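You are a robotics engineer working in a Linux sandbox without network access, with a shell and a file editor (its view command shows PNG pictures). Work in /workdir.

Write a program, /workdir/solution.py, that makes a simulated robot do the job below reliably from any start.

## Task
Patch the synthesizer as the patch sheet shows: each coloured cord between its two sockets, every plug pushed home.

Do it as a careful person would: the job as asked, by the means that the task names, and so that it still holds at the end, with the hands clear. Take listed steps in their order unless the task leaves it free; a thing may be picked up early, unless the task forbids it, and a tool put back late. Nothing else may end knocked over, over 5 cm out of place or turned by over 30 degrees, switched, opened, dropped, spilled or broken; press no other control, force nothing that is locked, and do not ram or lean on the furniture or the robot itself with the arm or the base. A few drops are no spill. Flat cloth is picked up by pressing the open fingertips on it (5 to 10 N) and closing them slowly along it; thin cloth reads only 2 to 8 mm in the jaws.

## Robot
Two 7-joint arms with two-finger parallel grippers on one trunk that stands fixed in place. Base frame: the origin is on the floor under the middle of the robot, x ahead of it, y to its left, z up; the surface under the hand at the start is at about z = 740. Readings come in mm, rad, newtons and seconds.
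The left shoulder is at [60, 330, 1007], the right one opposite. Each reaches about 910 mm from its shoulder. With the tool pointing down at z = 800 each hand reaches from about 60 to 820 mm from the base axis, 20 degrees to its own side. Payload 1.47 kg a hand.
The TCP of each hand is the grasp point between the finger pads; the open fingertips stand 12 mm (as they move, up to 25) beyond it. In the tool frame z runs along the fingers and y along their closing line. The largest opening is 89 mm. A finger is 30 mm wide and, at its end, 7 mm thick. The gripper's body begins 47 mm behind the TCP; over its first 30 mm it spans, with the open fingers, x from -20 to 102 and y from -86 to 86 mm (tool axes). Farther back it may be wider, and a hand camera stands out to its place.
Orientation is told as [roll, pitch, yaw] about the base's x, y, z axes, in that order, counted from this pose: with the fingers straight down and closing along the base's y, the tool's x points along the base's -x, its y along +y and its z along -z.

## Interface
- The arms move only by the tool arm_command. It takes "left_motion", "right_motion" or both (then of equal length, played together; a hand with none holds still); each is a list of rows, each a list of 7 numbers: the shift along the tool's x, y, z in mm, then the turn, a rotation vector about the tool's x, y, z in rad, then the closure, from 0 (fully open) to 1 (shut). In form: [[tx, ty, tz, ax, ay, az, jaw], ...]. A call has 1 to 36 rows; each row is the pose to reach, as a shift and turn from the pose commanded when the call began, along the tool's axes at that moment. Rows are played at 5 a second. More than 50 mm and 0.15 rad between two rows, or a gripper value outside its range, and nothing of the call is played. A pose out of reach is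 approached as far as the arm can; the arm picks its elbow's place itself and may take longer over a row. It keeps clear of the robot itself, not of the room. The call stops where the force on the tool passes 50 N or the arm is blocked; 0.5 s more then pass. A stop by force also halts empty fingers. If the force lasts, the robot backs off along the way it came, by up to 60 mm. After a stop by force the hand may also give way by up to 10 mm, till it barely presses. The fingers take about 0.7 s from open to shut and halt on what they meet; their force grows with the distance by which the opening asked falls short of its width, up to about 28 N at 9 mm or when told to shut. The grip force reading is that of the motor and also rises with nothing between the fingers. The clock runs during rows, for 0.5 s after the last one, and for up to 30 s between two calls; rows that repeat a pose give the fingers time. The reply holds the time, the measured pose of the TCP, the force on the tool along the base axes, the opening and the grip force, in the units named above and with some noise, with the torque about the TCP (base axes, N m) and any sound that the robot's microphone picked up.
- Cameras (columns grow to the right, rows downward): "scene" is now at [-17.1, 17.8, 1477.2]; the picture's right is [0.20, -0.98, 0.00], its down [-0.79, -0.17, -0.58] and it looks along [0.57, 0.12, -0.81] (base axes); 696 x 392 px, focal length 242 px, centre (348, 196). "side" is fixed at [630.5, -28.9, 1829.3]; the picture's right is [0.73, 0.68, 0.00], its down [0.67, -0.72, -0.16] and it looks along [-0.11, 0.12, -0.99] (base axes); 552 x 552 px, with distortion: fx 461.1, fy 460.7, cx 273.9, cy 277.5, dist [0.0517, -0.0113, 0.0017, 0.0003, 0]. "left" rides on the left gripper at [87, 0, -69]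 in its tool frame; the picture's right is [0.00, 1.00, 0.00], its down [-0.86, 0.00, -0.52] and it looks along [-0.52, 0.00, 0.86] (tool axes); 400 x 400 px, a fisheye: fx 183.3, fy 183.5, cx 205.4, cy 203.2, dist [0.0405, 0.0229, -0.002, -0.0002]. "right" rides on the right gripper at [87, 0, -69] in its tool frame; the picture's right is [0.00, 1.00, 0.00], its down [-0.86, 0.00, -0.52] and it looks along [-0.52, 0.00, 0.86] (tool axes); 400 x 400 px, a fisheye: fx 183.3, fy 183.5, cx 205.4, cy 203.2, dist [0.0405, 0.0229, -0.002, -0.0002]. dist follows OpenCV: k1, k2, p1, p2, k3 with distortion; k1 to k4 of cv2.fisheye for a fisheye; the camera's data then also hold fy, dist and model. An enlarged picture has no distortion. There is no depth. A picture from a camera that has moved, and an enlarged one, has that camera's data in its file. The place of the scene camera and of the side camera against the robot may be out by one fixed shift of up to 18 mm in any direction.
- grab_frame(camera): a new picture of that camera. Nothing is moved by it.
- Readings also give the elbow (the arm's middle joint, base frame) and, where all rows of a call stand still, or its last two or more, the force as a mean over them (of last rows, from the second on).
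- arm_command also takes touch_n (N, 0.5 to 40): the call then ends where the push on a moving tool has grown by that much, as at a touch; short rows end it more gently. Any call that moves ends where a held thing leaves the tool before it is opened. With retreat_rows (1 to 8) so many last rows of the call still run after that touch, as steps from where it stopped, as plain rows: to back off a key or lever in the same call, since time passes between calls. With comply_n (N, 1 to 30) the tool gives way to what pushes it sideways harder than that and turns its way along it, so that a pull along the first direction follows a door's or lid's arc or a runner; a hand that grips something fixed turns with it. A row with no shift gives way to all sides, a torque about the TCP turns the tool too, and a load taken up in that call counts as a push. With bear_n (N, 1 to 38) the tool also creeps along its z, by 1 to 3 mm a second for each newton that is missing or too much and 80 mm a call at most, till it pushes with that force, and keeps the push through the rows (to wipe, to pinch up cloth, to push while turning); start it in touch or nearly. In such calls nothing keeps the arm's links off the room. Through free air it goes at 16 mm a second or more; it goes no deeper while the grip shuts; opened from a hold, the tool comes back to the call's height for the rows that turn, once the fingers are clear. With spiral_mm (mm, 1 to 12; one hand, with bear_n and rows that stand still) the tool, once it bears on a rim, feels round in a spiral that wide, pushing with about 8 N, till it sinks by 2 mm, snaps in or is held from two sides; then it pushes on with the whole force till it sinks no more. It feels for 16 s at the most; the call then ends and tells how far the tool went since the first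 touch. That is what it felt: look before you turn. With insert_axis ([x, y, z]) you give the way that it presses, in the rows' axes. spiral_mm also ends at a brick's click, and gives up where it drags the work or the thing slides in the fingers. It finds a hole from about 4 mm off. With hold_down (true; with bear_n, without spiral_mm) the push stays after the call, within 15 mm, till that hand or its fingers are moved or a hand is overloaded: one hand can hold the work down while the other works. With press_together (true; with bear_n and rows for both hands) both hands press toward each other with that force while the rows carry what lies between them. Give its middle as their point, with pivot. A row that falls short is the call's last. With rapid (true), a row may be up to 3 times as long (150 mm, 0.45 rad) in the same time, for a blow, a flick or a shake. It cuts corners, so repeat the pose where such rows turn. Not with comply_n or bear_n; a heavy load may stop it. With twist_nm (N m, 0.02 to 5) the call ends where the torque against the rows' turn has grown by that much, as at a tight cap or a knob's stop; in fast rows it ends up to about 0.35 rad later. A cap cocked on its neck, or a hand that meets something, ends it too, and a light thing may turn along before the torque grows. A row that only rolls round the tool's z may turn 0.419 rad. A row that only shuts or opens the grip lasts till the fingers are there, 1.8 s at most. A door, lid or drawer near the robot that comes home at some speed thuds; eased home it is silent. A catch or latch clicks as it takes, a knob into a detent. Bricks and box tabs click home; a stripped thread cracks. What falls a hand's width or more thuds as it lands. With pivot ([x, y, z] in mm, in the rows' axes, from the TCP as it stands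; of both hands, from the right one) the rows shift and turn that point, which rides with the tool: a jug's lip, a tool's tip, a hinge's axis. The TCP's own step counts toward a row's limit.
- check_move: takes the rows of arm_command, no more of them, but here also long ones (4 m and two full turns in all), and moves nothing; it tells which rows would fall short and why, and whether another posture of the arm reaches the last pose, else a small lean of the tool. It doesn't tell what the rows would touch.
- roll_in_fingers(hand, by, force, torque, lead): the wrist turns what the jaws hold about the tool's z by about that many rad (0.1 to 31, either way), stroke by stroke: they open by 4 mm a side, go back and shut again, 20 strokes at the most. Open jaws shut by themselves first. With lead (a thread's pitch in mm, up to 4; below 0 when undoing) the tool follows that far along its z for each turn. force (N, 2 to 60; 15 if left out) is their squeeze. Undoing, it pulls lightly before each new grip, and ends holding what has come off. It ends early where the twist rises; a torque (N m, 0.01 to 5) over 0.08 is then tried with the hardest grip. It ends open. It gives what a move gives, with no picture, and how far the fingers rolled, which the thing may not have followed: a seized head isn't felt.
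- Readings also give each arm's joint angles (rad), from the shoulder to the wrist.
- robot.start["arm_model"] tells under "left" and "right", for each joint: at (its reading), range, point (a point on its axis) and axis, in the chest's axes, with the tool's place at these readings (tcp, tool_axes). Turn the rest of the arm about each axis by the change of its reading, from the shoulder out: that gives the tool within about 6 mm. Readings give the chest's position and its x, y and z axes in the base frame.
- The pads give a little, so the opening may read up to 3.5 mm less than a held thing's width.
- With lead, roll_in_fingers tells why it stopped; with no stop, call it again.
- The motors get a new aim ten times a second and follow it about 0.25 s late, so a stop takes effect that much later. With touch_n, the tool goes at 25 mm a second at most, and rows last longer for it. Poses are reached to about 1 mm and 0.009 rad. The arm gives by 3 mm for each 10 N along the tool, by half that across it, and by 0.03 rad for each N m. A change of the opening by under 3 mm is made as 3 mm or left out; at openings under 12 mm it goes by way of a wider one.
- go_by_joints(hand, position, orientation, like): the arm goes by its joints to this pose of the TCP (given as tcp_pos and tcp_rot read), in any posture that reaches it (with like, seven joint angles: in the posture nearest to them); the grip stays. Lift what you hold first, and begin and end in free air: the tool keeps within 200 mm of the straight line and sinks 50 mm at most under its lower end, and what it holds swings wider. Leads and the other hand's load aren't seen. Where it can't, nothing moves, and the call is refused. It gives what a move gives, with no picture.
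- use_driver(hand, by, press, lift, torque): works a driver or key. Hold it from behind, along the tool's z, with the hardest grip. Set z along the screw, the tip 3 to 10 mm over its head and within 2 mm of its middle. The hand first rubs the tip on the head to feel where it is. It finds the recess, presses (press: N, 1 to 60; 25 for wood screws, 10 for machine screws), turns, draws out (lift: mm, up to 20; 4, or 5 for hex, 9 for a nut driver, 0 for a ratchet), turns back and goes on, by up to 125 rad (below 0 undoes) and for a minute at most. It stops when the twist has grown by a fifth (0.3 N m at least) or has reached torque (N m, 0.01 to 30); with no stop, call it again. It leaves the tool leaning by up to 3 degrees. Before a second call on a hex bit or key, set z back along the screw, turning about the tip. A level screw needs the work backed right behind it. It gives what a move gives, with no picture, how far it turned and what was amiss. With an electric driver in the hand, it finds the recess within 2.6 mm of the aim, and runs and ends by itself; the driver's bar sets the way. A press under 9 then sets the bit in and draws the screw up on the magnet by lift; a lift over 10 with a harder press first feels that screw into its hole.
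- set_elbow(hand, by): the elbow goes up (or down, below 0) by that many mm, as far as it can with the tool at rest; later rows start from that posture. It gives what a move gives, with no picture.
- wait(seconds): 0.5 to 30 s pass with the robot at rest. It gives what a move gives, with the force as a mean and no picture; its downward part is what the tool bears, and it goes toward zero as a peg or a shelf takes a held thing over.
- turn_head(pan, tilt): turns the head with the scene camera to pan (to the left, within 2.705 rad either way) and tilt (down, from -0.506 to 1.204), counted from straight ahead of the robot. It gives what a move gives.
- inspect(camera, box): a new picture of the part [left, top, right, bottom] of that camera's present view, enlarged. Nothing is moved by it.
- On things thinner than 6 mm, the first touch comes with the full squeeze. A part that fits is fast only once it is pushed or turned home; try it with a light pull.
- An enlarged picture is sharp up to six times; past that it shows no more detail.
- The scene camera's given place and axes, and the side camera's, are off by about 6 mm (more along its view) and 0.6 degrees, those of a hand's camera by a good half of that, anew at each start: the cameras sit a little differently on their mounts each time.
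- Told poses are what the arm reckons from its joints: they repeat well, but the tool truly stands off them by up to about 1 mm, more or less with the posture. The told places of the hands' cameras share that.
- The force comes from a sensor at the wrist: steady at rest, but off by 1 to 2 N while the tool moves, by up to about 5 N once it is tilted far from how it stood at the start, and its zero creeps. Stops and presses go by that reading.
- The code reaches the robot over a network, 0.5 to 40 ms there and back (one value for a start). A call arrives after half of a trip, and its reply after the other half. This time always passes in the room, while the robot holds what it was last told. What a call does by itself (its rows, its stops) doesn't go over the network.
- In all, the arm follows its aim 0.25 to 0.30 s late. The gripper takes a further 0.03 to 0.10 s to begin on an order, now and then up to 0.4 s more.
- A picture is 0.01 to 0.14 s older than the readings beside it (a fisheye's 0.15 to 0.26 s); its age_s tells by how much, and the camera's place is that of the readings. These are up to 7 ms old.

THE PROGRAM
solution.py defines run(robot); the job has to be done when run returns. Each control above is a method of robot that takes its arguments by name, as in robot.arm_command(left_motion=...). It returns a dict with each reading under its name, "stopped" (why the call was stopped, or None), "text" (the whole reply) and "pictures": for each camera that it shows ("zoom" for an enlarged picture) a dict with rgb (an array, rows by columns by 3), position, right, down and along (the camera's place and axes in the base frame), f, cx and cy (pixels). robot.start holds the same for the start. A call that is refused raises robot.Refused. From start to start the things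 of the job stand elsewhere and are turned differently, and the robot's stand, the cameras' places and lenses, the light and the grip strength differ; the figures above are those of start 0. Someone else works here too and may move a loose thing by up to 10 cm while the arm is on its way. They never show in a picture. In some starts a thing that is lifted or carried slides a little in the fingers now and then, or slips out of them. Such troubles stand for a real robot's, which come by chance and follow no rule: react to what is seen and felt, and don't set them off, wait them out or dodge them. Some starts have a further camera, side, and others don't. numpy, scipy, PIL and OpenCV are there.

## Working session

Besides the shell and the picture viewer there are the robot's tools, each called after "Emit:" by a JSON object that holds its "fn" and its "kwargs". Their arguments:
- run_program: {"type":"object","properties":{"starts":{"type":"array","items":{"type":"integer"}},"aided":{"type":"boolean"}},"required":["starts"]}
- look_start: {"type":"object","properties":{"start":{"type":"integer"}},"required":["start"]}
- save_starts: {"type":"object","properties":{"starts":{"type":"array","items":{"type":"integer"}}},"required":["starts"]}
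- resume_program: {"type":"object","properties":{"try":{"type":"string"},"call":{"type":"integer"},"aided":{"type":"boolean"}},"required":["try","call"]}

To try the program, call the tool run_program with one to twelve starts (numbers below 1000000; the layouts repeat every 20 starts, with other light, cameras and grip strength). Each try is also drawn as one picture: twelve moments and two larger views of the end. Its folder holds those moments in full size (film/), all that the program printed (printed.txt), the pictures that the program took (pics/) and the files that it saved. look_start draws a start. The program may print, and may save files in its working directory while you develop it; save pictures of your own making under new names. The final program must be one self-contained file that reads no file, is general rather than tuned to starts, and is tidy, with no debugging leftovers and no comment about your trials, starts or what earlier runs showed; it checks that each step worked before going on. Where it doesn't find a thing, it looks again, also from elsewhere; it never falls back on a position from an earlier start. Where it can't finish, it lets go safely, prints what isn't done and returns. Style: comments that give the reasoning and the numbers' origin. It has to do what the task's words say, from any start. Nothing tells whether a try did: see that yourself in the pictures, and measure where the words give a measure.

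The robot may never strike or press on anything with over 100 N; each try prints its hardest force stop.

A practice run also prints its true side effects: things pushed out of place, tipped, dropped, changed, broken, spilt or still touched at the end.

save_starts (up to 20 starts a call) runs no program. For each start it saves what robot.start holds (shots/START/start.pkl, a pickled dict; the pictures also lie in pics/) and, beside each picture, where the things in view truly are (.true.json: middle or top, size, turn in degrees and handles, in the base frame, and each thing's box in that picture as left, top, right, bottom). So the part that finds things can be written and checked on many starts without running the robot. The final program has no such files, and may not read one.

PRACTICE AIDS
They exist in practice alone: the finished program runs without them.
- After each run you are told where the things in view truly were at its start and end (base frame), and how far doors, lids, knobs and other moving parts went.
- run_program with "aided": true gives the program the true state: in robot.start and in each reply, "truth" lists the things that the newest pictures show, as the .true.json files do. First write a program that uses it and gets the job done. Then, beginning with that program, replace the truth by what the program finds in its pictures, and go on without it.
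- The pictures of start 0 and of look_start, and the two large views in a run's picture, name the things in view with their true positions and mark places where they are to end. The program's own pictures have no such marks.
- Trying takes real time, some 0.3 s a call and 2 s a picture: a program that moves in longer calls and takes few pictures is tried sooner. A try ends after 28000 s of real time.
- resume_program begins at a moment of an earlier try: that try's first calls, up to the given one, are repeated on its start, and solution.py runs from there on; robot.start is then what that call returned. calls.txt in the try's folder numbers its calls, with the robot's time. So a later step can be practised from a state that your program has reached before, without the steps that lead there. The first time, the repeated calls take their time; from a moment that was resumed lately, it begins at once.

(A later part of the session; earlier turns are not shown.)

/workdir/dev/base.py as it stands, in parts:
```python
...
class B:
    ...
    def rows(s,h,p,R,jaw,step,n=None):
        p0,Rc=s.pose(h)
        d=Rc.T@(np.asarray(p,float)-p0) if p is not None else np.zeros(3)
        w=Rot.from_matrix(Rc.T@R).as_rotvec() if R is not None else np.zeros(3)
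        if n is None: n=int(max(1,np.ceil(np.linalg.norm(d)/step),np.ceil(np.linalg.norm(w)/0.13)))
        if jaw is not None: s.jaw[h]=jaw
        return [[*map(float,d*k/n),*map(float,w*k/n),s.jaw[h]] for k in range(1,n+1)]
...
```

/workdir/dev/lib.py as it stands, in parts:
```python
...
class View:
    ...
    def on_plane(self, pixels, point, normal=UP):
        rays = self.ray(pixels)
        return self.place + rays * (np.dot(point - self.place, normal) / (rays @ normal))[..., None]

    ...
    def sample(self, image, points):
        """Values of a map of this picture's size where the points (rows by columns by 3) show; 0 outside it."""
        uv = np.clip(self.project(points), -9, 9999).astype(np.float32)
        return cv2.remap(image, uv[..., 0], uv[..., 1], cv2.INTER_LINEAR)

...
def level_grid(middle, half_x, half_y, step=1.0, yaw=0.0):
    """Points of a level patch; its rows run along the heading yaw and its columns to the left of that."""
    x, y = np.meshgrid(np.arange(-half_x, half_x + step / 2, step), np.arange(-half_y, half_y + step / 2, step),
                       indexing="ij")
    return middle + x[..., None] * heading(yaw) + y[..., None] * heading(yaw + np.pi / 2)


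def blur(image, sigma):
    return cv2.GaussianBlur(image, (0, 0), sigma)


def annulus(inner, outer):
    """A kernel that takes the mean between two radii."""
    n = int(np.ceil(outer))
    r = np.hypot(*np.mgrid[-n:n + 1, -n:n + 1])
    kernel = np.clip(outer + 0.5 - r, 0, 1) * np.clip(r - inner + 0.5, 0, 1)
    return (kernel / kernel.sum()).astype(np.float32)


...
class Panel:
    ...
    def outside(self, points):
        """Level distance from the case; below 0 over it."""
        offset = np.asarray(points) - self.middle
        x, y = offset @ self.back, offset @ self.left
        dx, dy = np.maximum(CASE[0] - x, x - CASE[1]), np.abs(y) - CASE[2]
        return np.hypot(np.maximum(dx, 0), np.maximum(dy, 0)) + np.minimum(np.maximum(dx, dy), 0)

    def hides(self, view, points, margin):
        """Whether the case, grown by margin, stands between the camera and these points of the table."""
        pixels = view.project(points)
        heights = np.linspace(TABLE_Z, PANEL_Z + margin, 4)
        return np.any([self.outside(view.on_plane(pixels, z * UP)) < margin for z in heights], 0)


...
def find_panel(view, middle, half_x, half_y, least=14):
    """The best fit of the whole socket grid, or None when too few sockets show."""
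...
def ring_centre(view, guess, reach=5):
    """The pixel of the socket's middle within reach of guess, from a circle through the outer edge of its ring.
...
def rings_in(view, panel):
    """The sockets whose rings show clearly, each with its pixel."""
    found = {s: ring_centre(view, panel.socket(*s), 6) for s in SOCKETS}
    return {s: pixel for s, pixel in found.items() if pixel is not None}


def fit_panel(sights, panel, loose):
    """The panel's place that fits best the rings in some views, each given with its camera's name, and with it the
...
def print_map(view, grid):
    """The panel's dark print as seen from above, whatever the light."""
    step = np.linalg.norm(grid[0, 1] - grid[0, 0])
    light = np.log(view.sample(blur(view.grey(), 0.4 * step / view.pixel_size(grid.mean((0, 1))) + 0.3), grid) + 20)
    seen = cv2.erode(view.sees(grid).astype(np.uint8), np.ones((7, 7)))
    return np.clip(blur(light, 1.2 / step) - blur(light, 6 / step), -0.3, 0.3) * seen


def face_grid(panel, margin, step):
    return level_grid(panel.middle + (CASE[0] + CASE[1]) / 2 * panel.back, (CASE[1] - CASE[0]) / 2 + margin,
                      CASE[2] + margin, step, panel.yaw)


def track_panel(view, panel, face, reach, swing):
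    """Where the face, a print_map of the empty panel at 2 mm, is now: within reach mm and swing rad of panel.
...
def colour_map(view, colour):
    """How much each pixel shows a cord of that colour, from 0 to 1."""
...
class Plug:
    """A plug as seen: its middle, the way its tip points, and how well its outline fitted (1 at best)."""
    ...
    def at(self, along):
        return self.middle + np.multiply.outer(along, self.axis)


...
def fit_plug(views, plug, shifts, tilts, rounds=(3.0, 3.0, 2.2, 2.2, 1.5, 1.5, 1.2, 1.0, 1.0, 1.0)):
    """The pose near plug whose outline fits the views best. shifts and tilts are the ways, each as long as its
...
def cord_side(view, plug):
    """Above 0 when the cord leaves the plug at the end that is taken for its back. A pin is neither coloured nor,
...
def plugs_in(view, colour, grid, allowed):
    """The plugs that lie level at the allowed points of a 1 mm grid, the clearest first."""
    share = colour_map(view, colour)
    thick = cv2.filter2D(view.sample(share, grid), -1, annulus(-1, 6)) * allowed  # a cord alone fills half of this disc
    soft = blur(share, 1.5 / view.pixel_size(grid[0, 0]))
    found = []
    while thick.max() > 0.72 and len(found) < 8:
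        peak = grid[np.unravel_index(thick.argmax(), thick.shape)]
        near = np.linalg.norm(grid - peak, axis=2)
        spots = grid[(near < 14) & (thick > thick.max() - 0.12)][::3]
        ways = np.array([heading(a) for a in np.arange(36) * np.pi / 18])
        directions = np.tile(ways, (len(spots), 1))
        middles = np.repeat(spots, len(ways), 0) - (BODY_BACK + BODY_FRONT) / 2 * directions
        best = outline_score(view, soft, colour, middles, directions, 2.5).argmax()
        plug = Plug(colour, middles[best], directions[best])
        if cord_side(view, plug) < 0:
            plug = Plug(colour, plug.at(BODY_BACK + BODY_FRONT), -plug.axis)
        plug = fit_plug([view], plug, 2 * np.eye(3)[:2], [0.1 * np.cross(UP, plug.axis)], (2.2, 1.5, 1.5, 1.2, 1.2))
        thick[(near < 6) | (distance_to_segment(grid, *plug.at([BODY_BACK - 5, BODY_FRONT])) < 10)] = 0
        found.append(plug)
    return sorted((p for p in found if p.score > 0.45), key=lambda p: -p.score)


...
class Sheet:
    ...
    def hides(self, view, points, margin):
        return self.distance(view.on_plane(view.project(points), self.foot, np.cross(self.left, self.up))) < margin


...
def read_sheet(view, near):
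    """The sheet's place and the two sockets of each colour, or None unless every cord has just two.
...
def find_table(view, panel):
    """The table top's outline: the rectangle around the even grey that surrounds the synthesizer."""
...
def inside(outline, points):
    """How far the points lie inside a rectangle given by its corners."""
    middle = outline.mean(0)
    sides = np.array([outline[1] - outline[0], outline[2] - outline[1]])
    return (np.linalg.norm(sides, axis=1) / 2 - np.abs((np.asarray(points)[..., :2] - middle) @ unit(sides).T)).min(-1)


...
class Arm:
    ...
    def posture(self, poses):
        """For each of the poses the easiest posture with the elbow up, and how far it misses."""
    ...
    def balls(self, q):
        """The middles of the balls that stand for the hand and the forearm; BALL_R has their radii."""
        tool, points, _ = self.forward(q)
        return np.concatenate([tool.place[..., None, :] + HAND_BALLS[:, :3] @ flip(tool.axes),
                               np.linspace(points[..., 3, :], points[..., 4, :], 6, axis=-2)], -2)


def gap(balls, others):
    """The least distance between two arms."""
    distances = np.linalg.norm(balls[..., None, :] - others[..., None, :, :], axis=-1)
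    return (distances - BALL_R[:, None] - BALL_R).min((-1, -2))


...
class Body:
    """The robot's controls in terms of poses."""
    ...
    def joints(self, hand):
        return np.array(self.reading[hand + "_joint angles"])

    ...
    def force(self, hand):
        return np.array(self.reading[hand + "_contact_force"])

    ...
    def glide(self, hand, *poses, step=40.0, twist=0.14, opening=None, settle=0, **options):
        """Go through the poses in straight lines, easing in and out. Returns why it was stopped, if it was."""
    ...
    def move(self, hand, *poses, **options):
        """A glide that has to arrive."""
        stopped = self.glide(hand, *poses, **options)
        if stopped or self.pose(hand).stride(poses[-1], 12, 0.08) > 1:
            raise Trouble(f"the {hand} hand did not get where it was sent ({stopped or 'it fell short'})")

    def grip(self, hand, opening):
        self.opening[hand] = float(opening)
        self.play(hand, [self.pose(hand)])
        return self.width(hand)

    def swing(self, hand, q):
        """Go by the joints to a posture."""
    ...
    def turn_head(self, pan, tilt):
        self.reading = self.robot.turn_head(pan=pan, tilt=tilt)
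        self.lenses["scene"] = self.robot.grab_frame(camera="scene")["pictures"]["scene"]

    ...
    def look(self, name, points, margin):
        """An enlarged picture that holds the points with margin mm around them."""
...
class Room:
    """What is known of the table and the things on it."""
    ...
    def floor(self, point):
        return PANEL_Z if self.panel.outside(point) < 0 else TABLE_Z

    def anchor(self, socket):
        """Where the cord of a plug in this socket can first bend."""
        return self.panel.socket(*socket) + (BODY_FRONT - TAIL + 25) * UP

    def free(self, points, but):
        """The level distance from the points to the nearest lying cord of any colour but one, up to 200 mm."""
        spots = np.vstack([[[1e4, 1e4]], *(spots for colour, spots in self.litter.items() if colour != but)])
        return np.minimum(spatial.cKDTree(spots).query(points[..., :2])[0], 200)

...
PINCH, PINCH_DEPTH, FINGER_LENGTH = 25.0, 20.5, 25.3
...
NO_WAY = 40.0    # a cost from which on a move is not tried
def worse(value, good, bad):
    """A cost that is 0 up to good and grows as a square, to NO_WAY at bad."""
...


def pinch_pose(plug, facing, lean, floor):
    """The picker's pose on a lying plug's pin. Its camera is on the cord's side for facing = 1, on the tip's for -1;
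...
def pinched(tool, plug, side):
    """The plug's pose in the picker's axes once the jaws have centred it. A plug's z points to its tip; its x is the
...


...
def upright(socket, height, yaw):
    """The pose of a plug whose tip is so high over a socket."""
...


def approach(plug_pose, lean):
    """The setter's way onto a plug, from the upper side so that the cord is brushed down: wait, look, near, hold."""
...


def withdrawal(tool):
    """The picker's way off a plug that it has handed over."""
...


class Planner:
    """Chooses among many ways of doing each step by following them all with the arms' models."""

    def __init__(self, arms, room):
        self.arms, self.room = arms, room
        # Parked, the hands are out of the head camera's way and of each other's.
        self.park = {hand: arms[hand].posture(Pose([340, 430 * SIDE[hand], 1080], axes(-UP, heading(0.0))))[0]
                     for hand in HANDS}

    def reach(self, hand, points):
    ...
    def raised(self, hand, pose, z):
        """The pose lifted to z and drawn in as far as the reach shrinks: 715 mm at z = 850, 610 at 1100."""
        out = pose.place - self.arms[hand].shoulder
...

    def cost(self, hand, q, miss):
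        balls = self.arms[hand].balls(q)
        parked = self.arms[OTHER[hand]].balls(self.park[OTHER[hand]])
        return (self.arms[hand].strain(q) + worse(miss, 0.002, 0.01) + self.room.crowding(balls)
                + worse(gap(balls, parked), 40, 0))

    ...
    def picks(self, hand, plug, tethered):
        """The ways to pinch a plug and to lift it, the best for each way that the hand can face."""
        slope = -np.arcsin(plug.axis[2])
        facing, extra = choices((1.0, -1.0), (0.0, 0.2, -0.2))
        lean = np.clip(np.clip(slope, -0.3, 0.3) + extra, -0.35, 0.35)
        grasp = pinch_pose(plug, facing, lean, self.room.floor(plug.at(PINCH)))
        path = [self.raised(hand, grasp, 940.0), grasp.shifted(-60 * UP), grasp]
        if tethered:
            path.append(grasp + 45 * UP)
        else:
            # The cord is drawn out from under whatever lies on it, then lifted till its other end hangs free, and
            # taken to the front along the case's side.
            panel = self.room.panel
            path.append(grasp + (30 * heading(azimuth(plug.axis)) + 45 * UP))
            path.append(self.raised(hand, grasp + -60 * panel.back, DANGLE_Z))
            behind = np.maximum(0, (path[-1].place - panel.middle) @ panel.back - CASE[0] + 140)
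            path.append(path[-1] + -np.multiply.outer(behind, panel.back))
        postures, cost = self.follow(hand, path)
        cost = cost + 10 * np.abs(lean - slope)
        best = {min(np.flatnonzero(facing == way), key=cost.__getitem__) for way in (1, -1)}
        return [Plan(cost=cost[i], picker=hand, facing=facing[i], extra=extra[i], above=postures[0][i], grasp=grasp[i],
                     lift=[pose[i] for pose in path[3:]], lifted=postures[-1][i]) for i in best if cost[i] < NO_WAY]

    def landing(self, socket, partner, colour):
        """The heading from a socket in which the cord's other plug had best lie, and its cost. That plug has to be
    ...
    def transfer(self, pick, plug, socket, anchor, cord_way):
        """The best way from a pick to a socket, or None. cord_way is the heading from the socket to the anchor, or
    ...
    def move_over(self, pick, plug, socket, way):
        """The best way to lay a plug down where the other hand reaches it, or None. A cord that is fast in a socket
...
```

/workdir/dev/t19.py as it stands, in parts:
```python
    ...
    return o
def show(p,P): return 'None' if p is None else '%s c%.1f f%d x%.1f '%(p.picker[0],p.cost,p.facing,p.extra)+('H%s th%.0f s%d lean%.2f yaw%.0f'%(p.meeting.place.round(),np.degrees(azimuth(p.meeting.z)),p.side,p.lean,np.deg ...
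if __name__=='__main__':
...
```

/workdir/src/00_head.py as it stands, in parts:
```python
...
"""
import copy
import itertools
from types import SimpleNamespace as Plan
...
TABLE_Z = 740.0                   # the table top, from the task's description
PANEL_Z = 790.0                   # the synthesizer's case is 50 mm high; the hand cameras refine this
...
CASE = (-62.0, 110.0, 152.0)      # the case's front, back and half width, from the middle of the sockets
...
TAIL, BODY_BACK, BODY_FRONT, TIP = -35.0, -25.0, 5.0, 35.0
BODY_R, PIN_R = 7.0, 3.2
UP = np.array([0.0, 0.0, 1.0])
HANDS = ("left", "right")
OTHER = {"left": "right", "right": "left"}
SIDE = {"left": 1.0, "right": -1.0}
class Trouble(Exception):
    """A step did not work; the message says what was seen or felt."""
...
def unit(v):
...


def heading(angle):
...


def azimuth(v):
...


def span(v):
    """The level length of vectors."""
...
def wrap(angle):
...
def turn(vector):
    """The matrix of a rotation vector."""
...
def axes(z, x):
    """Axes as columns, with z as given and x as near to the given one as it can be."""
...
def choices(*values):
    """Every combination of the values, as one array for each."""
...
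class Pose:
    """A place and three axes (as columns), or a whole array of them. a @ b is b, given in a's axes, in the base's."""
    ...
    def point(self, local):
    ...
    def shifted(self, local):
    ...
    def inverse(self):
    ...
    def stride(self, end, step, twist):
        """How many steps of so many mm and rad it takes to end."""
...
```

```bash
cd /workdir && python3 - <<'E'
p='src/30_plugs.py'; s=open(p).read()
s=s.replace('''    thick = cv2.filter2D(view.sample(share, grid), -1, annulus(-1, 6)) * allowed  # a cord alone fills half of this disc
''','''    # A cord alone fills half of a 12 mm disc, a plug all of it; what also fills a wide ring is something bigger.
    thick, around = (cv2.filter2D(view.sample(share, grid), -1, annulus(*radii)) for radii in ((-1, 6), (10, 16)))
    thick *= allowed & (around < 0.55)
''').replace('len(found) < 8','len(found) < 12')
s=s.replace('''    return sorted((p for p in found if p.score > 0.45), key=lambda p: -p.score)''','''    return sorted((p for p in found if p.score > 0.5 and cord_side(view, p) > 0.15), key=lambda p: -p.score)''')
open(p,'w').write(s)
E
cat > dev/b.sh <<'E'
#!/bin/bash
# dev/lib.py = all of src. 's': solution.py without the DBG lines; 'd': with them; '-': with them plus stdin
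cd /workdir; cat src/*.py > dev/lib.py
case "$1" in -) cat dev/lib.py - > solution.py;; d) cp dev/lib.py solution.py;; s) grep -v '# DBG$' dev/lib.py > solution.py;; esac
E
cat > src/70_task.py <<'E'
# ---------------------------------------------------------------------------------------------------- the job

class Patcher:
    """Looks, plans and plugs, one plug at a time, each time from what is seen anew."""

    def __init__(self, robot):
        self.body = Body(robot)
        self.room = self.planner = self.face = None
        self.patch = {}
        self.failures = collections.Counter()

    def log(self, *words):  # DBG
        print("%6.1f" % self.body.reading["t"], *[np.round(w, 2) if isinstance(w, (float, np.ndarray)) else w for w in words], flush=True)  # DBG
    def truth(self, colour, near):  # DBG
        things = [t for t in self.body.reading.get("truth") or [] if t["name"] == colour + " patch plug"]  # DBG
        t = min(things, key=lambda t: np.linalg.norm(t["centre"] - near), default=None)  # DBG
        return t and ("TRUE-est", np.round(t["centre"] - near, 1).tolist(), t["yaw"], t["tilt"])  # DBG

    # ------------------------------------------------------------------------------------------------ looking

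    def park(self, hand):
        body, goal = self.body, parking(self.body.arms[hand], hand)
        if np.abs(body.joints(hand) - goal).max() > 0.3:
            body.swing(hand, goal)

    def survey(self):
        """Find the synthesizer, calibrate the cameras on its sockets, and read the sheet."""
        body = self.body
        for hand in HANDS:
            self.park(hand)
        for pan, (x, y, half) in itertools.product((0.0, 0.4, -0.4), ((620, -40, 220), (560, 0, 380))):
            body.turn_head(pan, 0.9)
            middle = np.array([x, y + 600 * pan, PANEL_Z])
            view = body.look("scene", corners(middle, half, 1.3 * half), 0)
            panel = find_panel(view, middle, half, 1.3 * half)
            if panel:
                break
        else:
            raise Trouble("the synthesizer was not found")
        view = body.look("scene", corners(panel.middle, 120, 170), 10)
        panel = find_panel(view, panel.middle, 110, 160) or panel
        self.face = print_map(view, face_grid(panel, 0, 2.0))
        sights = [("scene", view, rings_in(view, panel))]
        for hand in HANDS:
            sights += self.calibration_sights(hand, panel)
        panel, body.fix = fit_panel(sights, panel, {"scene": (12, 0.01), "left": (4, 0.006), "right": (4, 0.006)})
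        self.log("panel", panel.middle, panel.yaw, [len(s[2]) for s in sights], {k: v.round(3).tolist() for k, v in body.fix.items()})  # DBG
        table = find_table(body.look("scene", corners(np.array([700, 0, TABLE_Z]), 550, 1000), 0), panel)
        for behind, aside, half in ((260, 0, 330), (260, 0, 480), (260, 300, 330), (260, -300, 330), (450, 0, 400)):
            near = (panel.middle + behind * heading(0.0) + aside * heading(np.pi / 2)) * [1, 1, 0] + TABLE_Z * UP
            found = read_sheet(body.look("scene", [*corners(near, 60, half), near + [200, 0, 300]], 0), near)
            if found:
                break
        else:
            raise Trouble("the patch sheet could not be read")
        sheet, self.patch = found
        self.log("sheet", sheet.foot, sheet.yaw, behind, aside, half, self.patch)  # DBG
        self.room = Room(panel, sheet, table)
        self.planner = Planner(body.arms, self.room)

    def calibration_sights(self, hand, panel):
        """Two views of the sockets, with the hand turned by 2 rad between them: that tells its camera's offsets from
        the panel's. The hand leans outward for the reach and keeps its fingertips 120 mm over the panel."""
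        body, arm = self.body, self.body.arms[hand]
        target = panel.socket(2, 2.5 - SIDE[hand])
        out = azimuth(target - arm.shoulder)
        lean = np.interp(span(target - arm.shoulder), (500, 800), (0.15, 0.55))
        frames = turn(-lean * heading(out + np.pi / 2)) @ axes(-UP, heading(out + np.array([1.0, -1.0, 0.0])))
        poses = Pose(target, frames).shifted(-160 * UP)
        body.swing(hand, arm.posture(poses[0])[0])
        sights = []
        for i in range(3):
            body.glide(hand, poses[i], twist=0.3, settle=2)
            view = body.look(hand, panel.sockets(), 40)
            seen, match = track_panel(view, panel, self.face, 120, 0.3)
            rings = rings_in(view, seen) if match > 0.12 else {}
            if len(rings) >= 6:
                sights.append((hand, view, rings))
            if len(sights) == 2:
                break
        self.park(hand)
        return sights

    def locate_panel(self, name, view, reach):
        """Check that the synthesizer stands where it stood, and follow it if not."""
        room = self.room
        seen, match = track_panel(view, room.panel, self.face, reach, 0.4)
        moved = np.abs(seen.sockets() - room.panel.sockets()).max()
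        self.log("track", name, match, moved)  # DBG
        if match > 0.12 and moved > 5:
            rings = rings_in(view, seen)
            room.panel = fit_panel([(name, view, rings)], seen, {})[0] if len(rings) > 2 else seen

    def scan(self, colours, tiles):
        """The plugs of these colours that the head camera sees on some square tiles of the table."""
        room, found = self.room, []
        litter = {colour: [np.empty((0, 2))] for colour in colours}
        for x, y, half_x, half_y in tiles:
            grid = level_grid(np.array([x, y, TABLE_Z + BODY_R]), half_x, half_y)
            view = self.body.look("scene", corners(grid.mean((0, 1)), half_x, half_y), 30)
            coarse = grid[::4, ::4]
            clear = (inside(room.table, coarse) > 5) & ~room.panel.hides(view, coarse, 5) & ~room.sheet.hides(view, coarse, 15)
            allowed = np.kron(clear, np.ones((4, 4), bool))[:grid.shape[0], :grid.shape[1]]
            for colour in colours:
                found += plugs_in(view, colour, grid, allowed)
                litter[colour].append(coarse[clear & (view.sample(colour_map(view, colour), coarse) > 0.5)][:, :2])
        room.litter.update({colour: np.vstack(spots) for colour, spots in litter.items()})
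        plugs = []
        for plug in sorted(found, key=lambda p: -p.score):
            same = [other for other in plugs if other.colour == plug.colour]
            if len(same) < 2 and all(np.linalg.norm(other.at(-10) - plug.at(-10)) > 12 for other in same):
                plugs.append(plug)
        self.log("scan", " ".join("%s(%.0f,%.0f,%.0f|%.2f)" % (p.colour[0], *p.middle[:2], np.degrees(azimuth(p.axis)), p.score) for p in plugs))  # DBG
        return plugs

    # ------------------------------------------------------------------------------------------------ choosing

    def open_sockets(self, colour):
        return [socket for socket in self.patch[colour] if socket not in self.room.plugged]

    def fast_socket(self, colour):
        """The socket in which the cord already sits with one end, if any."""
        return next((socket for socket in self.patch[colour] if socket in self.room.plugged), None)

    def awkwardness(self, plug):
        """Cords on or beside a pin may get pinched with it."""
        beside = plug.at([12, 25, 38])[:, None] + np.multiply.outer([-14, 0, 14], np.cross(plug.axis, UP))
        return (np.mean(worse(self.room.free(beside, plug.colour), 12, -8)) + 4 * self.failures[plug.colour]
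                + worse(self.room.panel.outside(plug.at(PINCH)), 80, -40) + 10 * max(0, 0.75 - plug.score))

    def plan_for(self, plug):
        """The best way to bring this plug to a socket, or else nearer to that; None if there is none."""
        room, planner = self.room, self.planner
        fast, sockets = self.fast_socket(plug.colour), self.open_sockets(plug.colour)
        picks = [pick for hand in HANDS if planner.reach(hand, plug.at(PINCH)) < 800
                 for pick in planner.picks(hand, plug, bool(fast))]
        options = []
        for socket, pick in itertools.product(sockets, picks):
            if fast:
                way, cost = azimuth(room.panel.socket(*fast) - room.panel.socket(*socket)), 0
            else:
                way, cost = planner.landing(socket, next(s for s in sockets if s != socket), plug.colour)
            reach = planner.reach(OTHER[pick.picker], room.panel.socket(*socket))
            if reach < 800:
                options.append((pick.cost + cost + worse(reach, 660, 850), cost, pick, socket, way))
        plans = []
        for _, cost, pick, socket, way in sorted(options, key=lambda option: option[0]):
            plan = planner.transfer(pick, plug, socket, room.anchor(fast) if fast else None, way)
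            if plan:
                plan.cost += cost
                plans.append(plan)
                if plan.cost < 8:
                    return plan
        if min((plan.cost for plan in plans), default=NO_WAY) > 15:
            way = planner.landing(fast, sockets[0], plug.colour)[0] if fast else None
            for plan in filter(None, (planner.move_over(pick, plug, fast, way) for pick in picks)):
                plan.cost += 15
                plans.append(plan)
        return min(plans, key=lambda plan: plan.cost, default=None)

    def choose(self):
        """Look at the table and plan the next step. A cord that is begun is finished first. Of the others, those
        come first that lie in front of the case, where plugs are laid down, and those for its back rows."""
        room = self.room
        self.locate_panel("scene", self.body.look("scene", corners(room.panel.middle, 170, 250), 0), 120)
        colours = [colour for colour in self.patch if self.open_sockets(colour)]
        x, y = room.panel.middle[:2]
        whole = [(x + dx, y + dy, 170, 250) for dx in (-170, 130) for dy in (-460, 0, 460) if dx < 0 or dy]
        begun = [colour for colour in colours if self.fast_socket(colour)]
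        plugs = []
        for colour in begun:
            place = room.panel.socket(*self.fast_socket(colour))
            plugs += self.scan([colour], [(place[0] - 90, place[1], 200, 280)])
        if not plugs:
            plugs = self.scan(colours, whole)

        def rank(plug):
            offset = plug.middle - room.panel.middle
            in_front = offset @ room.panel.back < CASE[0] and abs(offset @ room.panel.left) < CASE[2] + 70
            return self.awkwardness(plug) - 3 * in_front + max(row for row, _ in self.patch[plug.colour])

        plans = []
        for plug in sorted(plugs, key=rank):
            plan = self.plan_for(plug)
            if plan:
                plan.cost += self.awkwardness(plug)
                plans.append(plan)
            if len(plans) == 3 or (plan and plan.cost < 12):
                break
        if not plans:
            raise Trouble("no plug was seen within reach")
        return min(plans, key=lambda plan: plan.cost)

    # ------------------------------------------------------------------------------------------------ handling

    def pick(self, plan):
        """Pinch the plug's pin, after a look from two sides. Gives the plug as it lay."""
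        body, hand, plug = self.body, plan.picker, plan.plug
        body.swing(hand, plan.above)
        views = []
        for aside in (35, -35):
            body.move(hand, plan.grasp.shifted([0, aside, -65]), opening=26, settle=2)
            views.append(body.look(hand, plug.at([TAIL - 10, TIP]), 35))
        grid = level_grid(plug.at(-10), 25, 25)
        near = [seen for view in views for seen in plugs_in(view, plug.colour, grid, True) if seen.axis @ plug.axis > 0.8]
        if not near:
            raise Trouble(f"the {plug.colour} plug is no longer where it lay")
        plug = min(near, key=lambda seen: np.linalg.norm(seen.middle - plug.middle))
        across = unit(np.cross(UP, plug.axis))
        plug = fit_plug(views, plug, [2 * plug.axis, 2 * across, 5 * UP], [0.06 * across, 0.25 * UP])
        self.log("pick", plug.middle, plug.axis, plug.score, "moved", plug.middle - plan.plug.middle, self.truth(plug.colour, plug.middle))  # DBG
        if plug.score < 0.5:
            raise Trouble(f"the {plug.colour} plug is not seen clearly")
        lean = np.clip(np.clip(-np.arcsin(plug.axis[2]), -0.3, 0.3) + plan.extra, -0.35, 0.35)
        grasp = pinch_pose(plug, plan.facing, lean, self.room.floor(plug.at(PINCH)))
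        body.move(hand, grasp.shifted(-22 * UP), step=20, settle=1)
        stopped = body.glide(hand, grasp, step=4, touch_n=4)
        self.log("down", stopped, body.pose(hand).place - grasp.place, body.force(hand))  # DBG
        if body.pose(hand).stride(grasp, 4, 0.05) > 1:
            raise Trouble(f"the fingers met something beside the {plug.colour} plug")
        width = body.grip(hand, 0)
        self.log("pinch", width, body.force(hand))  # DBG
        if not 2 * PIN_R - 1.5 < width < 2 * PIN_R + 1:
            raise Trouble(f"the fingers closed to {width:.1f} mm, which is not the {plug.colour} plug's pin")
        return plug

    def hand_over(self, plan, plug):
        """Offer the plug and take it by the body. Gives its pose in the setter's axes."""
        body, picker, setter = self.body, plan.picker, OTHER[plan.picker]
        held = pinched(body.pose(picker), plug, plan.side)
        body.move(picker, *plan.lift, plan.meeting @ held.inverse(), step=30)
        self.log("offered", body.width(picker), body.force(picker), body.joints(picker))  # DBG
        body.swing(setter, plan.wait)
        pose = body.pose(picker) @ held
        body.move(setter, *approach(pose, plan.lean)[:2], opening=40, step=25, settle=2)
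        view = body.look(setter, pose.point(np.outer([TAIL, TIP], UP)), 22)
        # The picker's jaws leave the plug free only in their own plane, which this camera faces.
        seen = fit_plug([view], Plug(plug.colour, pose.place, pose.z), [3 * pose.y, 4 * pose.z], [0.1 * pose.y])
        self.log("offer seen", (seen.middle - pose.place) @ pose.axes, seen.axis @ pose.axes, seen.score, self.truth(plug.colour, seen.middle))  # DBG
        body.look("scene", pose.place, 230)  # DBG
        if seen.score < 0.35:
            raise Trouble(f"the {plug.colour} plug is not seen in the {picker} hand")
        pose = Pose(seen.middle, axes(seen.axis, pose.x))
        body.move(setter, *approach(pose, plan.lean)[2:], step=12, settle=1)
        self.log("near", body.force(setter), body.force(picker))  # DBG
        width = body.grip(setter, 0)
        self.log("grip", width, body.force(setter), body.force(picker))  # DBG
        if not 2 * BODY_R - 2 < width < 2 * BODY_R + 1:
            raise Trouble(f"the fingers closed to {width:.1f} mm, which is not the {plug.colour} plug's body")
        held = body.pose(setter).inverse() @ pose
        body.grip(picker, 26)
        away = withdrawal(body.pose(picker))
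        body.move(picker, away[0], settle=1)  # DBG
        body.look(picker, pose.place, 70)  # DBG
        body.move(picker, *away)
        self.park(picker)
        return Pose(held.place * [1, 0, 1], axes(held.z * [1, 0, 1], held.x * [1, 0, 1]))

    def insert(self, plan, held):
        body, room, hand, colour = self.body, self.room, OTHER[plan.picker], plan.plug.colour

        def over(place, height):
            return upright(place, height, plan.yaw) @ held.inverse()

        body.move(hand, plan.via @ held.inverse(), step=30, settle=1)
        tool = body.pose(hand) @ held  # DBG
        body.look(hand, tool.point(np.outer([-10, TIP], UP)), 14)  # DBG
        body.look("scene", [tool.place, room.panel.middle, tool.place - 300 * UP], 100)  # DBG
        body.move(hand, over(room.panel.socket(*plan.socket), plan.height), step=20, settle=2)
        self.log("hover", body.width(hand), body.force(hand), body.joints(hand))  # DBG
        self.locate_panel(hand, body.look(hand, room.panel.socket(*plan.socket), 90), 120)
        place = room.panel.socket(*plan.socket)
        body.move(hand, over(place, 16), step=15, settle=2)
        view = body.look(hand, [place, place + 50 * UP], 16)
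        ring = ring_centre(view, place, 5)
        if ring is not None:
            self.log("ring", (view.on_plane(ring, place) - place) @ body.pose(hand).axes)  # DBG
            place = view.on_plane(ring, place)
        body.move(hand, over(place, 5), step=6, settle=2)
        body.look(hand, [place, place + 40 * UP], 14)  # DBG
        self.log("aligned", body.force(hand), body.pose(hand).place - over(place, 5).place, self.truth(colour, (body.pose(hand) @ held).place))  # DBG
        for depth, touch in ((5, 3), (18, 10), (29, 15), (33, 25), (37, 30)):
            stopped = body.glide(hand, over(place, -depth), step=2, touch_n=touch)
            tip = (body.pose(hand) @ held).point(TIP * UP) - place
            self.log("push", depth, stopped, tip, body.force(hand), re.findall("heard.*", body.reading["text"]))  # DBG
            if "snap" in body.reading["text"] or (stopped and depth == 5):
                break
        snapped = "snap" in body.reading["text"]
        if not snapped:
            body.look(hand, [place, place + 40 * UP], 14)  # DBG
            body.glide(hand, *[body.pose(hand)] * 2, bear_n=20, spiral_mm=3, settle=5)
            self.log("spiral", (body.pose(hand) @ held).point(TIP * UP) - place, body.force(hand), re.findall("heard.*", body.reading["text"]))  # DBG
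        self.log("in", self.truth(colour, place + 5 * UP))  # DBG
        room.plugged[plan.socket] = colour
        body.grip(hand, 26)
        self.retire(hand)

    def lay(self, plan):
        """Lay the plug down again, where the other hand reaches it."""
        body, hand = self.body, plan.picker
        body.move(hand, *plan.lift, *plan.lay[:-1], step=30)
        body.glide(hand, plan.lay[-1], step=5, touch_n=4)
        body.grip(hand, 26)
        self.retire(hand)

    def retire(self, hand):
        """Straight off whatever the hand is at, then up and away."""
        body = self.body
        clear = body.pose(hand).shifted(-60 * UP)
        body.glide(hand, clear, self.planner.raised(hand, clear, max(1000.0, clear.place[2])), step=30)
        self.park(hand)

    def work(self):
        self.survey()
        for _ in range(LIMIT):
            if not any(self.open_sockets(colour) for colour in self.patch):
                break
            plan = None
            try:
                plan = self.choose()
                self.log("PLAN", plan.plug.colour, plan.socket, plan.picker, "c%.1f f%d" % (plan.cost, plan.facing), *((plan.meeting.place, np.degrees(azimuth(plan.meeting.z)), plan.side, plan.lean, np.degrees(wrap(plan.yaw))) if plan.socket else ()))  # DBG
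                plug = self.pick(plan)
                if plan.socket:
                    self.insert(plan, self.hand_over(plan, plug))
                else:
                    self.lay(plan)
            except Trouble as trouble:
                print("Trying again:", trouble)
                if plan:
                    self.failures[plan.plug.colour] += 1
                self.body.look("scene", self.room.panel.middle, 400)  # DBG
                for hand in HANDS:
                    self.body.grip(hand, 26)
                    self.retire(hand)


LIMIT = 4


def run(robot):
    try:
        Patcher(robot).work()
    except Trouble as trouble:
        print("Not done:", trouble)
E
python3 - <<'E'
p='/workdir/src/60_plan.py'; s=open(p).read()
s=s.replace('''        # Parked, the hands are out of the head camera's way and of each other's.
        self.park = {hand: arms[hand].posture(Pose([340, 430 * SIDE[hand], 1080], axes(-UP, heading(0.0))))[0]
                     for hand in HANDS}
''','''        self.parked = {hand: arms[hand].balls(parking(arms[hand], hand)) for hand in HANDS}
''').replace('''        parked = self.arms[OTHER[hand]].balls(self.park[OTHER[hand]])
''','').replace('gap(balls, parked)','gap(balls, self.parked[OTHER[hand]])')
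s=s.replace('''class Planner:''','''def parking(arm, hand):
    """The posture in which a hand is out of the head camera's way and of the other hand's."""
    return arm.posture(Pose([340, 430 * SIDE[hand], 1080], axes(-UP, heading(0.0))))[0]


class Planner:''')
s=s.replace("cost = cost + 10 * np.abs(lean - slope)","cost = cost + 10 * np.abs(lean - slope) + worse(self.reach(hand, grasp.place), 600, 1100)")
open(p,'w').write(s)
p='/workdir/src/10_view.py'; s=open(p).read()
s=s.replace('''def blur(image''','''def corners(middle, half_x, half_y):
    return middle + np.column_stack(choices((-half_x, half_x), (-half_y, half_y), (0,)))


def blur(image''')
open(p,'w').write(s)
p='/workdir/src/00_head.py'; s=open(p).read()
s=s.replace('import copy\n','import collections\nimport copy\nimport re  # DBG\n')
open(p,'w').write(s)
E
dev/b.sh d && python3 -c "import solution" && python3 -m pyflakes solution.py 2>&1 | head
```

```text
python3.13: No module named pyflakes
```

Emit:
{"fn": "run_program", "kwargs": {"starts": [0,7,19], "aided": true}}

```text
start 0: the program ran to its end; ended at 160 s after 97 calls; force stops 0; side effects: none; picture: runs/013_start0/film.png
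truly, at the start (base frame, mm): white patch cord middle [671.0, -214.0, 743.0]; white patch plug middle [569.0, -189.0, 747.0], turned -93.0 degrees; white patch plug middle [567.0, -229.0, 747.0], turned -93.0 degrees; red patch cord middle [502.0, 272.0, 743.0]; red patch plug middle [398.0, 284.0, 747.0], turned -85.0 degrees; red patch plug middle [402.0, 245.0, 747.0], turned -86.0 degrees; yellow patch cord middle [500.0, -306.0, 743.0]; yellow patch plug middle [407.0, -260.0, 747.0], turned -105.0 degrees; yellow patch plug middle [396.0, -298.0, 747.0], turned -105.0 degrees; blue patch cord middle [511.0, 201.0, 743.0]; blue patch plug middle [407.0, 195.0, 747.0], turned -76.0 degrees; blue patch plug middle [416.0, 157.0, 747.0], turned -76.0 degrees; green patch cord middle [484.0, 529.0, 743.0]; green patch plug middle [391.0, 482.0, 747.0], turned -52.0 degrees; green patch plug middle [416.0, 451.0, 747.0], turned -52.0 degrees; orange patch cord middle [729.0, -279.0, 743.0]
truly, at the end (base frame, mm): white patch cord middle [671.0, -214.0, 743.0]; white patch plug middle [569.0, -189.0, 747.0], turned -93.0 degrees; white patch plug middle [567.0, -229.0, 747.0], turned -93.0 degrees; red patch cord middle [502.0, 272.0, 743.0]; red patch plug middle [398.0, 284.0, 747.0], turned -85.0 degrees; red patch plug middle [402.0, 245.0, 747.0], turned -86.0 degrees; yellow patch cord middle [500.0, -306.0, 743.0]; yellow patch plug middle [407.0, -260.0, 747.0], turned -105.0 degrees; yellow patch plug middle [396.0, -298.0, 747.0], turned -105.0 degrees; blue patch cord middle [511.0, 201.0, 743.0]; blue patch plug middle [407.0, 195.0, 747.0], turned -76.0 degrees; blue patch plug middle [416.0, 157.0, 747.0], turned -76.0 degrees; green patch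 cord middle [484.0, 529.0, 743.0]; green patch plug middle [391.0, 482.0, 747.0], turned -52.0 degrees; green patch plug middle [416.0, 451.0, 747.0], turned -52.0 degrees; orange patch cord middle [728.0, -279.0, 743.0]
 [0.982, 3.13, -7.388, -0.001, -0.002, 0.002]}
  28.6 sheet [ 792.01 -102.87  740.  ] -0.04 260 0 330 {'white': [(0, 0), (0, 1)], 'red': [(0, 2), (1, 1)], 'orange': [(1, 4), (1, 5)], 'yellow': [(0, 4), (2, 1)], 'green': [(0, 5), (2, 3)], 'blue': [(0, 3), (2, 2)], 'purple': [(1, 0), (1, 3)]}
  28.6 track scene 0.76 0.0
  28.6 scan w(568,-230,176|0.95) r(400,286,-176|0.88) b(418,158,-167|0.88) b(409,197,-167|0.87) r(403,246,-176|0.87) p(527,409,171|0.85) p(521,370,171|0.84) g(419,453,-141|0.79) y(395,-298,166|0.79) y(406,-260,165|0.79) g(394,485,-141|0.78) o(632,-280,-165|0.78) o(642,-318,-166|0.76)
  28.6 PLAN blue (2, 2) right c4.7 f-1 [ 480.  -70. 1020.] 30.0 1.0 0.0 40.0
Trying again: the blue plug is no longer where it lay
  63.3 track scene 0.76 0.0
  63.3 scan w(568,-230,176|0.95) r(400,286,-176|0.88) r(403,246,-176|0.87) b(409,197,-167|0.87) b(418,158,-167|0.87) p(527,409,171|0.85) p(521,370,171|0.85) y(395,-298,165|0.82) y(406,-260,165|0.79) g(419,453,-142|0.79) g(394,485,-141|0.78) o(632,-280,-166|0.77) o(642,-318,-166|0.77)
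  63.3 PLAN purple (1, 3) left c4.6 f1 [ 320.  200. 1020.] 120.0 1.0 0.0 40.0
  80.9 pick [517.48 367.37 749.83] [-0.99  0.15  0.  ] 0.94 moved [-3.64 -2.36  2.83] None
  84.7 down None [-0.82  0.26  0.3 ] [ 0.  -0.2  0.4]
  86.0 pinch 0.0 [-0.7 -0.3  5. ]
Trying again: the fingers closed to 0.0 mm, which is not the purple plug's pin
  93.4 track scene 0.76 0.0
  93.4 scan w(568,-230,176|0.95) r(400,286,-176|0.88) b(409,197,-167|0.87) b(418,158,-167|0.87) r(403,247,-177|0.87) p(521,369,170|0.85) p(527,409,172|0.84) y(395,-299,166|0.81) g(419,453,-142|0.79) g(394,485,-141|0.79) o(632,-280,-166|0.79) o(642,-318,-166|0.78) y(406,-260,165|0.76)
  93.4 PLAN red (1, 1) right c6.3 f-1 [ 480.  -70. 1020.] 30.0 1.0 0.0 20.0
Trying again: the red plug is no longer where it lay
 119.3 track scene 0.76 0.0
 119.3 scan w(568,-230,176|0.95) r(400,286,-176|0.88) r(403,246,-176|0.88) b(418,158,-167|0.87) b(409,197,-167|0.87) p(521,369,171|0.85) p(527,409,172|0.84) y(395,-298,166|0.81) g(419,453,-142|0.79) o(632,-280,-166|0.79) g(394,485,-141|0.79) o(642,-318,-166|0.78) y(406,-260,166|0.76) w(557,660,-94|0.54)
 119.3 PLAN orange (1, 4) right c4.9 f1 [ 320. -200. 1020.] -120.0 -1.0 0.0 -40.0
 147.0 pick [ 640.3  -315.62  750.49] [-0.97 -0.25  0.03] 0.98 moved [-1.44  2.85  3.49] None
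 150.7 down None [-0.18  0.26 -0.23] [0.4 0.3 0.2]
 151.8 pinch 0.0 [-1.4  0.   3.6]
Trying again: the fingers closed to 0.0 mm, which is not the orange plug's pin

start 7: the program ran to its end; ended at 172 s after 117 calls; force stops 0; side effects: none; picture: runs/013_start7/film.png
truly, at the start (base frame, mm): white patch cord middle [631.0, -187.0, 743.0]; white patch plug middle [542.0, -132.0, 747.0], turned -111.0 degrees; white patch plug middle [528.0, -169.0, 747.0], turned -111.0 degrees; red patch cord middle [603.0, 357.0, 743.0]; red patch plug middle [502.0, 383.0, 747.0], turned -93.0 degrees; red patch plug middle [500.0, 343.0, 747.0], turned -93.0 degrees; yellow patch cord middle [676.0, -339.0, 743.0]; yellow patch plug middle [576.0, -312.0, 747.0], turned -95.0 degrees; yellow patch plug middle [572.0, -351.0, 747.0], turned -95.0 degrees; blue patch cord middle [765.0, 272.0, 743.0]; blue patch plug middle [662.0, 293.0, 747.0], turned -91.0 degrees; blue patch plug middle [662.0, 253.0, 747.0], turned -91.0 degrees; green patch cord middle [806.0, 493.0, 743.0]; green patch plug middle [703.0, 512.0, 747.0], turned -89.0 degrees; green patch plug middle [704.0, 472.0, 747.0], turned -89.0 degrees; orange patch cord middle [727.0, -258.0, 743.0]
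truly, at the end (base frame, mm): white patch cord middle [631.0, -187.0, 743.0]; white patch plug middle [542.0, -132.0, 747.0], turned -111.0 degrees; white patch plug middle [528.0, -169.0, 747.0], turned -111.0 degrees; red patch cord middle [467.0, 76.0, 819.0]; red patch plug middle [344.0, 70.0, 747.0], turned 88.0 degrees; red patch plug middle [542.0, 130.0, 795.0], turned 39.0 degrees; yellow patch cord middle [676.0, -339.0, 743.0]; yellow patch plug middle [576.0, -312.0, 747.0], turned -95.0 degrees; yellow patch plug middle [572.0, -351.0, 747.0], turned -95.0 degrees; blue patch cord middle [765.0, 272.0, 743.0]; blue patch plug middle [662.0, 293.0, 747.0], turned -91.0 degrees; blue patch plug middle [662.0, 253.0, 747.0], turned -91.0 degrees; green patch cord middle [806.0, 493.0, 743.0]; green patch plug middle [703.0, 512.0, 747.0], turned -89.0 degrees; green patch plug middle [704.0, 472.0, 747.0], turned -89.0 degrees; orange patch cord middle [727.0, -258.0, 743.0]
e [-0.52  0.25  0.31] [-0.5 -0.1  0.2]
  57.5 pinch 0.0 [-0.5  0.   0.3]
Trying again: the fingers closed to 0.0 mm, which is not the white plug's pin
  67.4 track scene 0.69 1.96
  67.4 scan w(529,-169,159|0.98) w(562,-139,-20|0.91) y(575,-351,176|0.90) r(499,382,177|0.89) y(578,-311,175|0.89) r(497,342,177|0.88) o(626,-236,178|0.86) b(660,293,-180|0.86) o(626,-276,180|0.84) g(700,512,-178|0.82) g(701,472,-178|0.82) p(633,389,178|0.81) p(634,429,178|0.81)
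  67.4 PLAN red (1, 1) left c4.4 f1 [ 320.  200. 1020.] 120.0 1.0 0.0 40.0
  78.4 pick [499.49 343.17 747.09] [-1.    0.05  0.01] 1.0 moved [2.14 0.84 0.09] ('TRUE-est', [0.5, -0.2, -0.1], -93.0, 90)
  82.2 down None [ 0.12  0.5  -0.19] [-0.5  0.2  0.1]
  83.2 pinch 6.5 [-0.6  0.2  0. ]
  90.7 offered 6.5 [-2.8 -1.7  1. ] [ 0.41  0.51 -0.57  1.87  0.64  2.41 -2.33]
  96.2 offer seen [-0.   -0.03  2.98] [-0.    0.01  1.  ] 0.94 ('TRUE-est', [0.4, -1.8, 2.0], 119.0, 34)
  98.2 near [ 0.6 -0.2 -0.4] [-3.3 -1.7  0.5]
  99.4 grip 13.6 [ 0.5 -0.1 -0.3] [-3.1 -2.   0.7]
 113.0 hover 13.6 [-0.4  0.  -0.1] [0.76 0.78 0.   1.15 0.   1.22 0.06]
 113.0 track right 0.32 1.96
 114.6 ring [0.19 0.82 0.  ]
 116.0 aligned [-0.3  0.   0.1] [-0.4  -0.66 -0.23] ('TRUE-est', [-0.1, -0.2, 2.1], 39.0, 0)
 117.8 push 5 None [-0.19  0.09 -4.53] [-0.3  0.2  0.1] []
 120.0 push 18 None [  0.26   0.35 -13.23] [-2.2 -2.1  6.3] []
 122.5 push 29 stopped in row 9 (right hand): the force on the tool changed by as much as was asked; the commanded pose now lies on the row's line, as far along as the tool got [  0.62   0.7  -20.63] [-0.5 -0.2  0.4] []
 124.7 push 33 None [  0.64   0.69 -20.63] [-4.8 -3.9 15.9] []
 127.3 push 37 None [  0.81   1.18 -32.43] [-6.2 -5.1 22.7] ['heard: snap']
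 127.3 in ('TRUE-est', [-0.5, 1.0, 0.9], 39.0, 1)
 133.0 track scene 0.68 1.96
 133.0 scan r(345,69,179|0.87)
 133.0 PLAN red (0, 2) right c2.6 f1 [411.57  21.22 900.  ] -140.0 -1.0 0.0 -80.0
 140.6 pick [344.86  69.78 748.11] [-0.99  0.04 -0.13] 1.0 moved [-0.55  0.76  1.11] ('TRUE-est', [-0.9, 0.2, -1.1], 87.0, 82)
 144.4 down None [ 0.75  0.2  -0.52] [-0.3  0.   0.1]
 145.6 pinch 6.1 [-0.4  0.1  0. ]
Trying again: the right hand did not get where it was sent (stopped in row 3 (right hand): the held thing left the tool; the commanded pose is now the measured one)
 154.6 track scene 0.68 1.96
 154.6 scan r(346,69,178|0.86)
 154.6 PLAN red (0, 2) right c10.6 f-1 [626.8  277.72 900.  ] 94.38 1.0 0.0 0.0
Trying again: the red plug is no longer where it lay

start 19: the program ran to its end; ended at 254 s after 169 calls; force stops 0; side effects: none; picture: runs/013_start19/film.png
truly, at the start (base frame, mm): white patch cord middle [761.0, -357.0, 743.0]; white patch plug middle [658.0, -342.0, 747.0], turned -87.0 degrees; white patch plug middle [659.0, -381.0, 747.0], turned -87.0 degrees; red patch cord middle [602.0, 94.0, 743.0]; red patch plug middle [505.0, 132.0, 747.0], turned -100.0 degrees; red patch plug middle [498.0, 93.0, 747.0], turned -100.0 degrees; yellow patch cord middle [793.0, -482.0, 743.0]; yellow patch plug middle [693.0, -510.0, 747.0], turned -64.0 degrees; yellow patch plug middle [711.0, -545.0, 747.0], turned -64.0 degrees; blue patch cord middle [596.0, -47.0, 743.0]; blue patch plug middle [508.0, 8.0, 747.0], turned -109.0 degrees; blue patch plug middle [492.0, -28.0, 747.0], turned -113.0 degrees; green patch cord middle [608.0, 325.0, 743.0]; green patch plug middle [505.0, 343.0, 747.0], turned -88.0 degrees; green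 patch plug middle [506.0, 303.0, 747.0], turned -88.0 degrees; orange patch cord middle [607.0, -399.0, 743.0]
truly, at the end (base frame, mm): white patch cord middle [644.0, -50.0, 844.0]; white patch plug middle [697.0, -72.0, 795.0], turned -99.0 degrees; white patch plug middle [683.0, -28.0, 795.0], turned 128.0 degrees; red patch cord middle [603.0, 96.0, 743.0]; red patch plug middle [505.0, 133.0, 747.0], turned -101.0 degrees; red patch plug middle [498.0, 93.0, 747.0], turned -97.0 degrees; yellow patch cord middle [793.0, -482.0, 743.0]; yellow patch plug middle [693.0, -510.0, 747.0], turned -64.0 degrees; yellow patch plug middle [711.0, -545.0, 747.0], turned -64.0 degrees; blue patch cord middle [576.0, -76.0, 743.0]; blue patch plug middle [616.0, 25.0, 748.0], turned -174.0 degrees; blue patch plug middle [508.0, 23.0, 747.0], turned -167.0 degrees; green patch cord middle [560.0, -199.0, 814.0]; green patch plug middle [441.0, -152.0, 747.0], turned 62.0 degrees; green patch plug middle [654.0, -182.0, 795.0], turned 21.0 degrees; orange patch cord middle [603.0, -396.0, 743.0]
4 push 29 None [  0.93   0.33 -19.4 ] [-4.1 -2.9 17. ] []
 151.6 push 33 None [  0.91   0.12 -29.5 ] [-7.3 -4.2 20.7] ['heard: snap']
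 151.6 in ('TRUE-est', [0.7, -0.1, 0.2], -100.0, 1)
 157.8 track scene 0.86 0.0
 157.8 scan r(507,134,169|0.90) o(494,-390,-159|0.89) r(499,94,169|0.88) b(509,9,160|0.88) b(493,-27,157|0.87) y(709,-546,-153|0.87) y(691,-510,-155|0.85) o(514,-426,-157|0.85) g(509,304,-179|0.83) p(567,216,159|0.82) g(508,344,-179|0.82) p(567,238,172|0.81)
 157.8 PLAN blue (2, 2) left c4.6 f1 [ 320.  -70. 1020.] 120.0 1.0 0.0 40.0
 171.3 pick [491.95 -28.45 746.45] [-0.92  0.39 -0.  ] 1.0 moved [-1.17 -1.37 -0.55] ('TRUE-est', [0.0, 0.4, 0.5], -113.0, 90)
 175.1 down None [-0.41  0.94 -0.21] [0.  0.  0.5]
 176.2 pinch 6.5 [0.1 0.2 0.5]
Trying again: the left hand did not get where it was sent (stopped in row 12 (left hand): the held thing left the tool; the commanded pose is now the measured one)
 185.5 track scene 0.79 1.92
 185.5 scan b(510,24,103|0.99) r(507,134,169|0.90) o(494,-390,-159|0.89) r(499,94,173|0.88) y(709,-546,-154|0.85) y(691,-510,-154|0.85) o(514,-426,-157|0.84) g(509,304,-178|0.83) p(567,216,159|0.82) g(508,344,-179|0.82) p(567,238,172|0.81)
 185.5 PLAN green (2, 3) left c3.0 f1 [ 320.  200. 1020.] 120.0 1.0 0.0 20.0
 198.1 pick [506.44 302.59 746.48] [-1.   -0.03 -0.  ] 0.98 moved [-2.76 -1.14 -0.52] ('TRUE-est', [-0.4, 0.4, 0.5], -88.0, 90)
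 201.9 down None [-0.43 -0.24  0.05] [-0.3  0.   0.3]
 203.1 pinch 6.5 [-0.2  0.3  0.4]
 210.4 offered 6.5 [-0.1 -0.1  0.3] [ 0.38  0.5  -0.53  1.87  0.64  2.4  -2.31]
 215.8 offer seen [0.   0.17 0.57] [-0.    0.02  1.  ] 0.93 ('TRUE-est', [-0.4, 0.2, 0.2], 120.0, 34)
 218.0 near [0.6 0.3 0.2] [0.  0.  0.6]
 219.1 grip 13.7 [0.7 0.4 0.4] [ 0.  -0.3  0.5]
 233.4 hover 13.7 [0.3 0.  0.3] [ 0.29  0.55 -0.06  1.52  0.04  1.07 -0.13]
 233.4 track right 0.24 2.48
 235.1 ring [-2.1   1.48  0.01]
 236.5 aligned [0.3 0.3 0.3] [-0.21  0.21 -0.01] ('TRUE-est', [0.4, 0.0, 0.2], 21.0, 1)
 238.3 push 5 None [ 0.42  0.2  -4.81] [0.5 0.  0.2] []
 240.5 push 18 None [  0.52  -0.13 -14.91] [0.  0.  4.8] []
 243.2 push 29 stopped in row 9 (right hand): the force on the tool changed by as much as was asked; the commanded pose now lies on the row's line, as far along as the tool got [  1.23   0.41 -19.3 ] [2.6 0.5 0.1] []
 245.3 push 33 None [  1.21   0.55 -20.01] [-3.  -0.5 18.6] []
 247.9 push 37 None [  1.32   0.52 -30.2 ] [-7.7 -2.1 28.5] ['heard: snap']
 247.9 in ('TRUE-est', [1.3, 0.3, 0.2], 21.0, 1)
```

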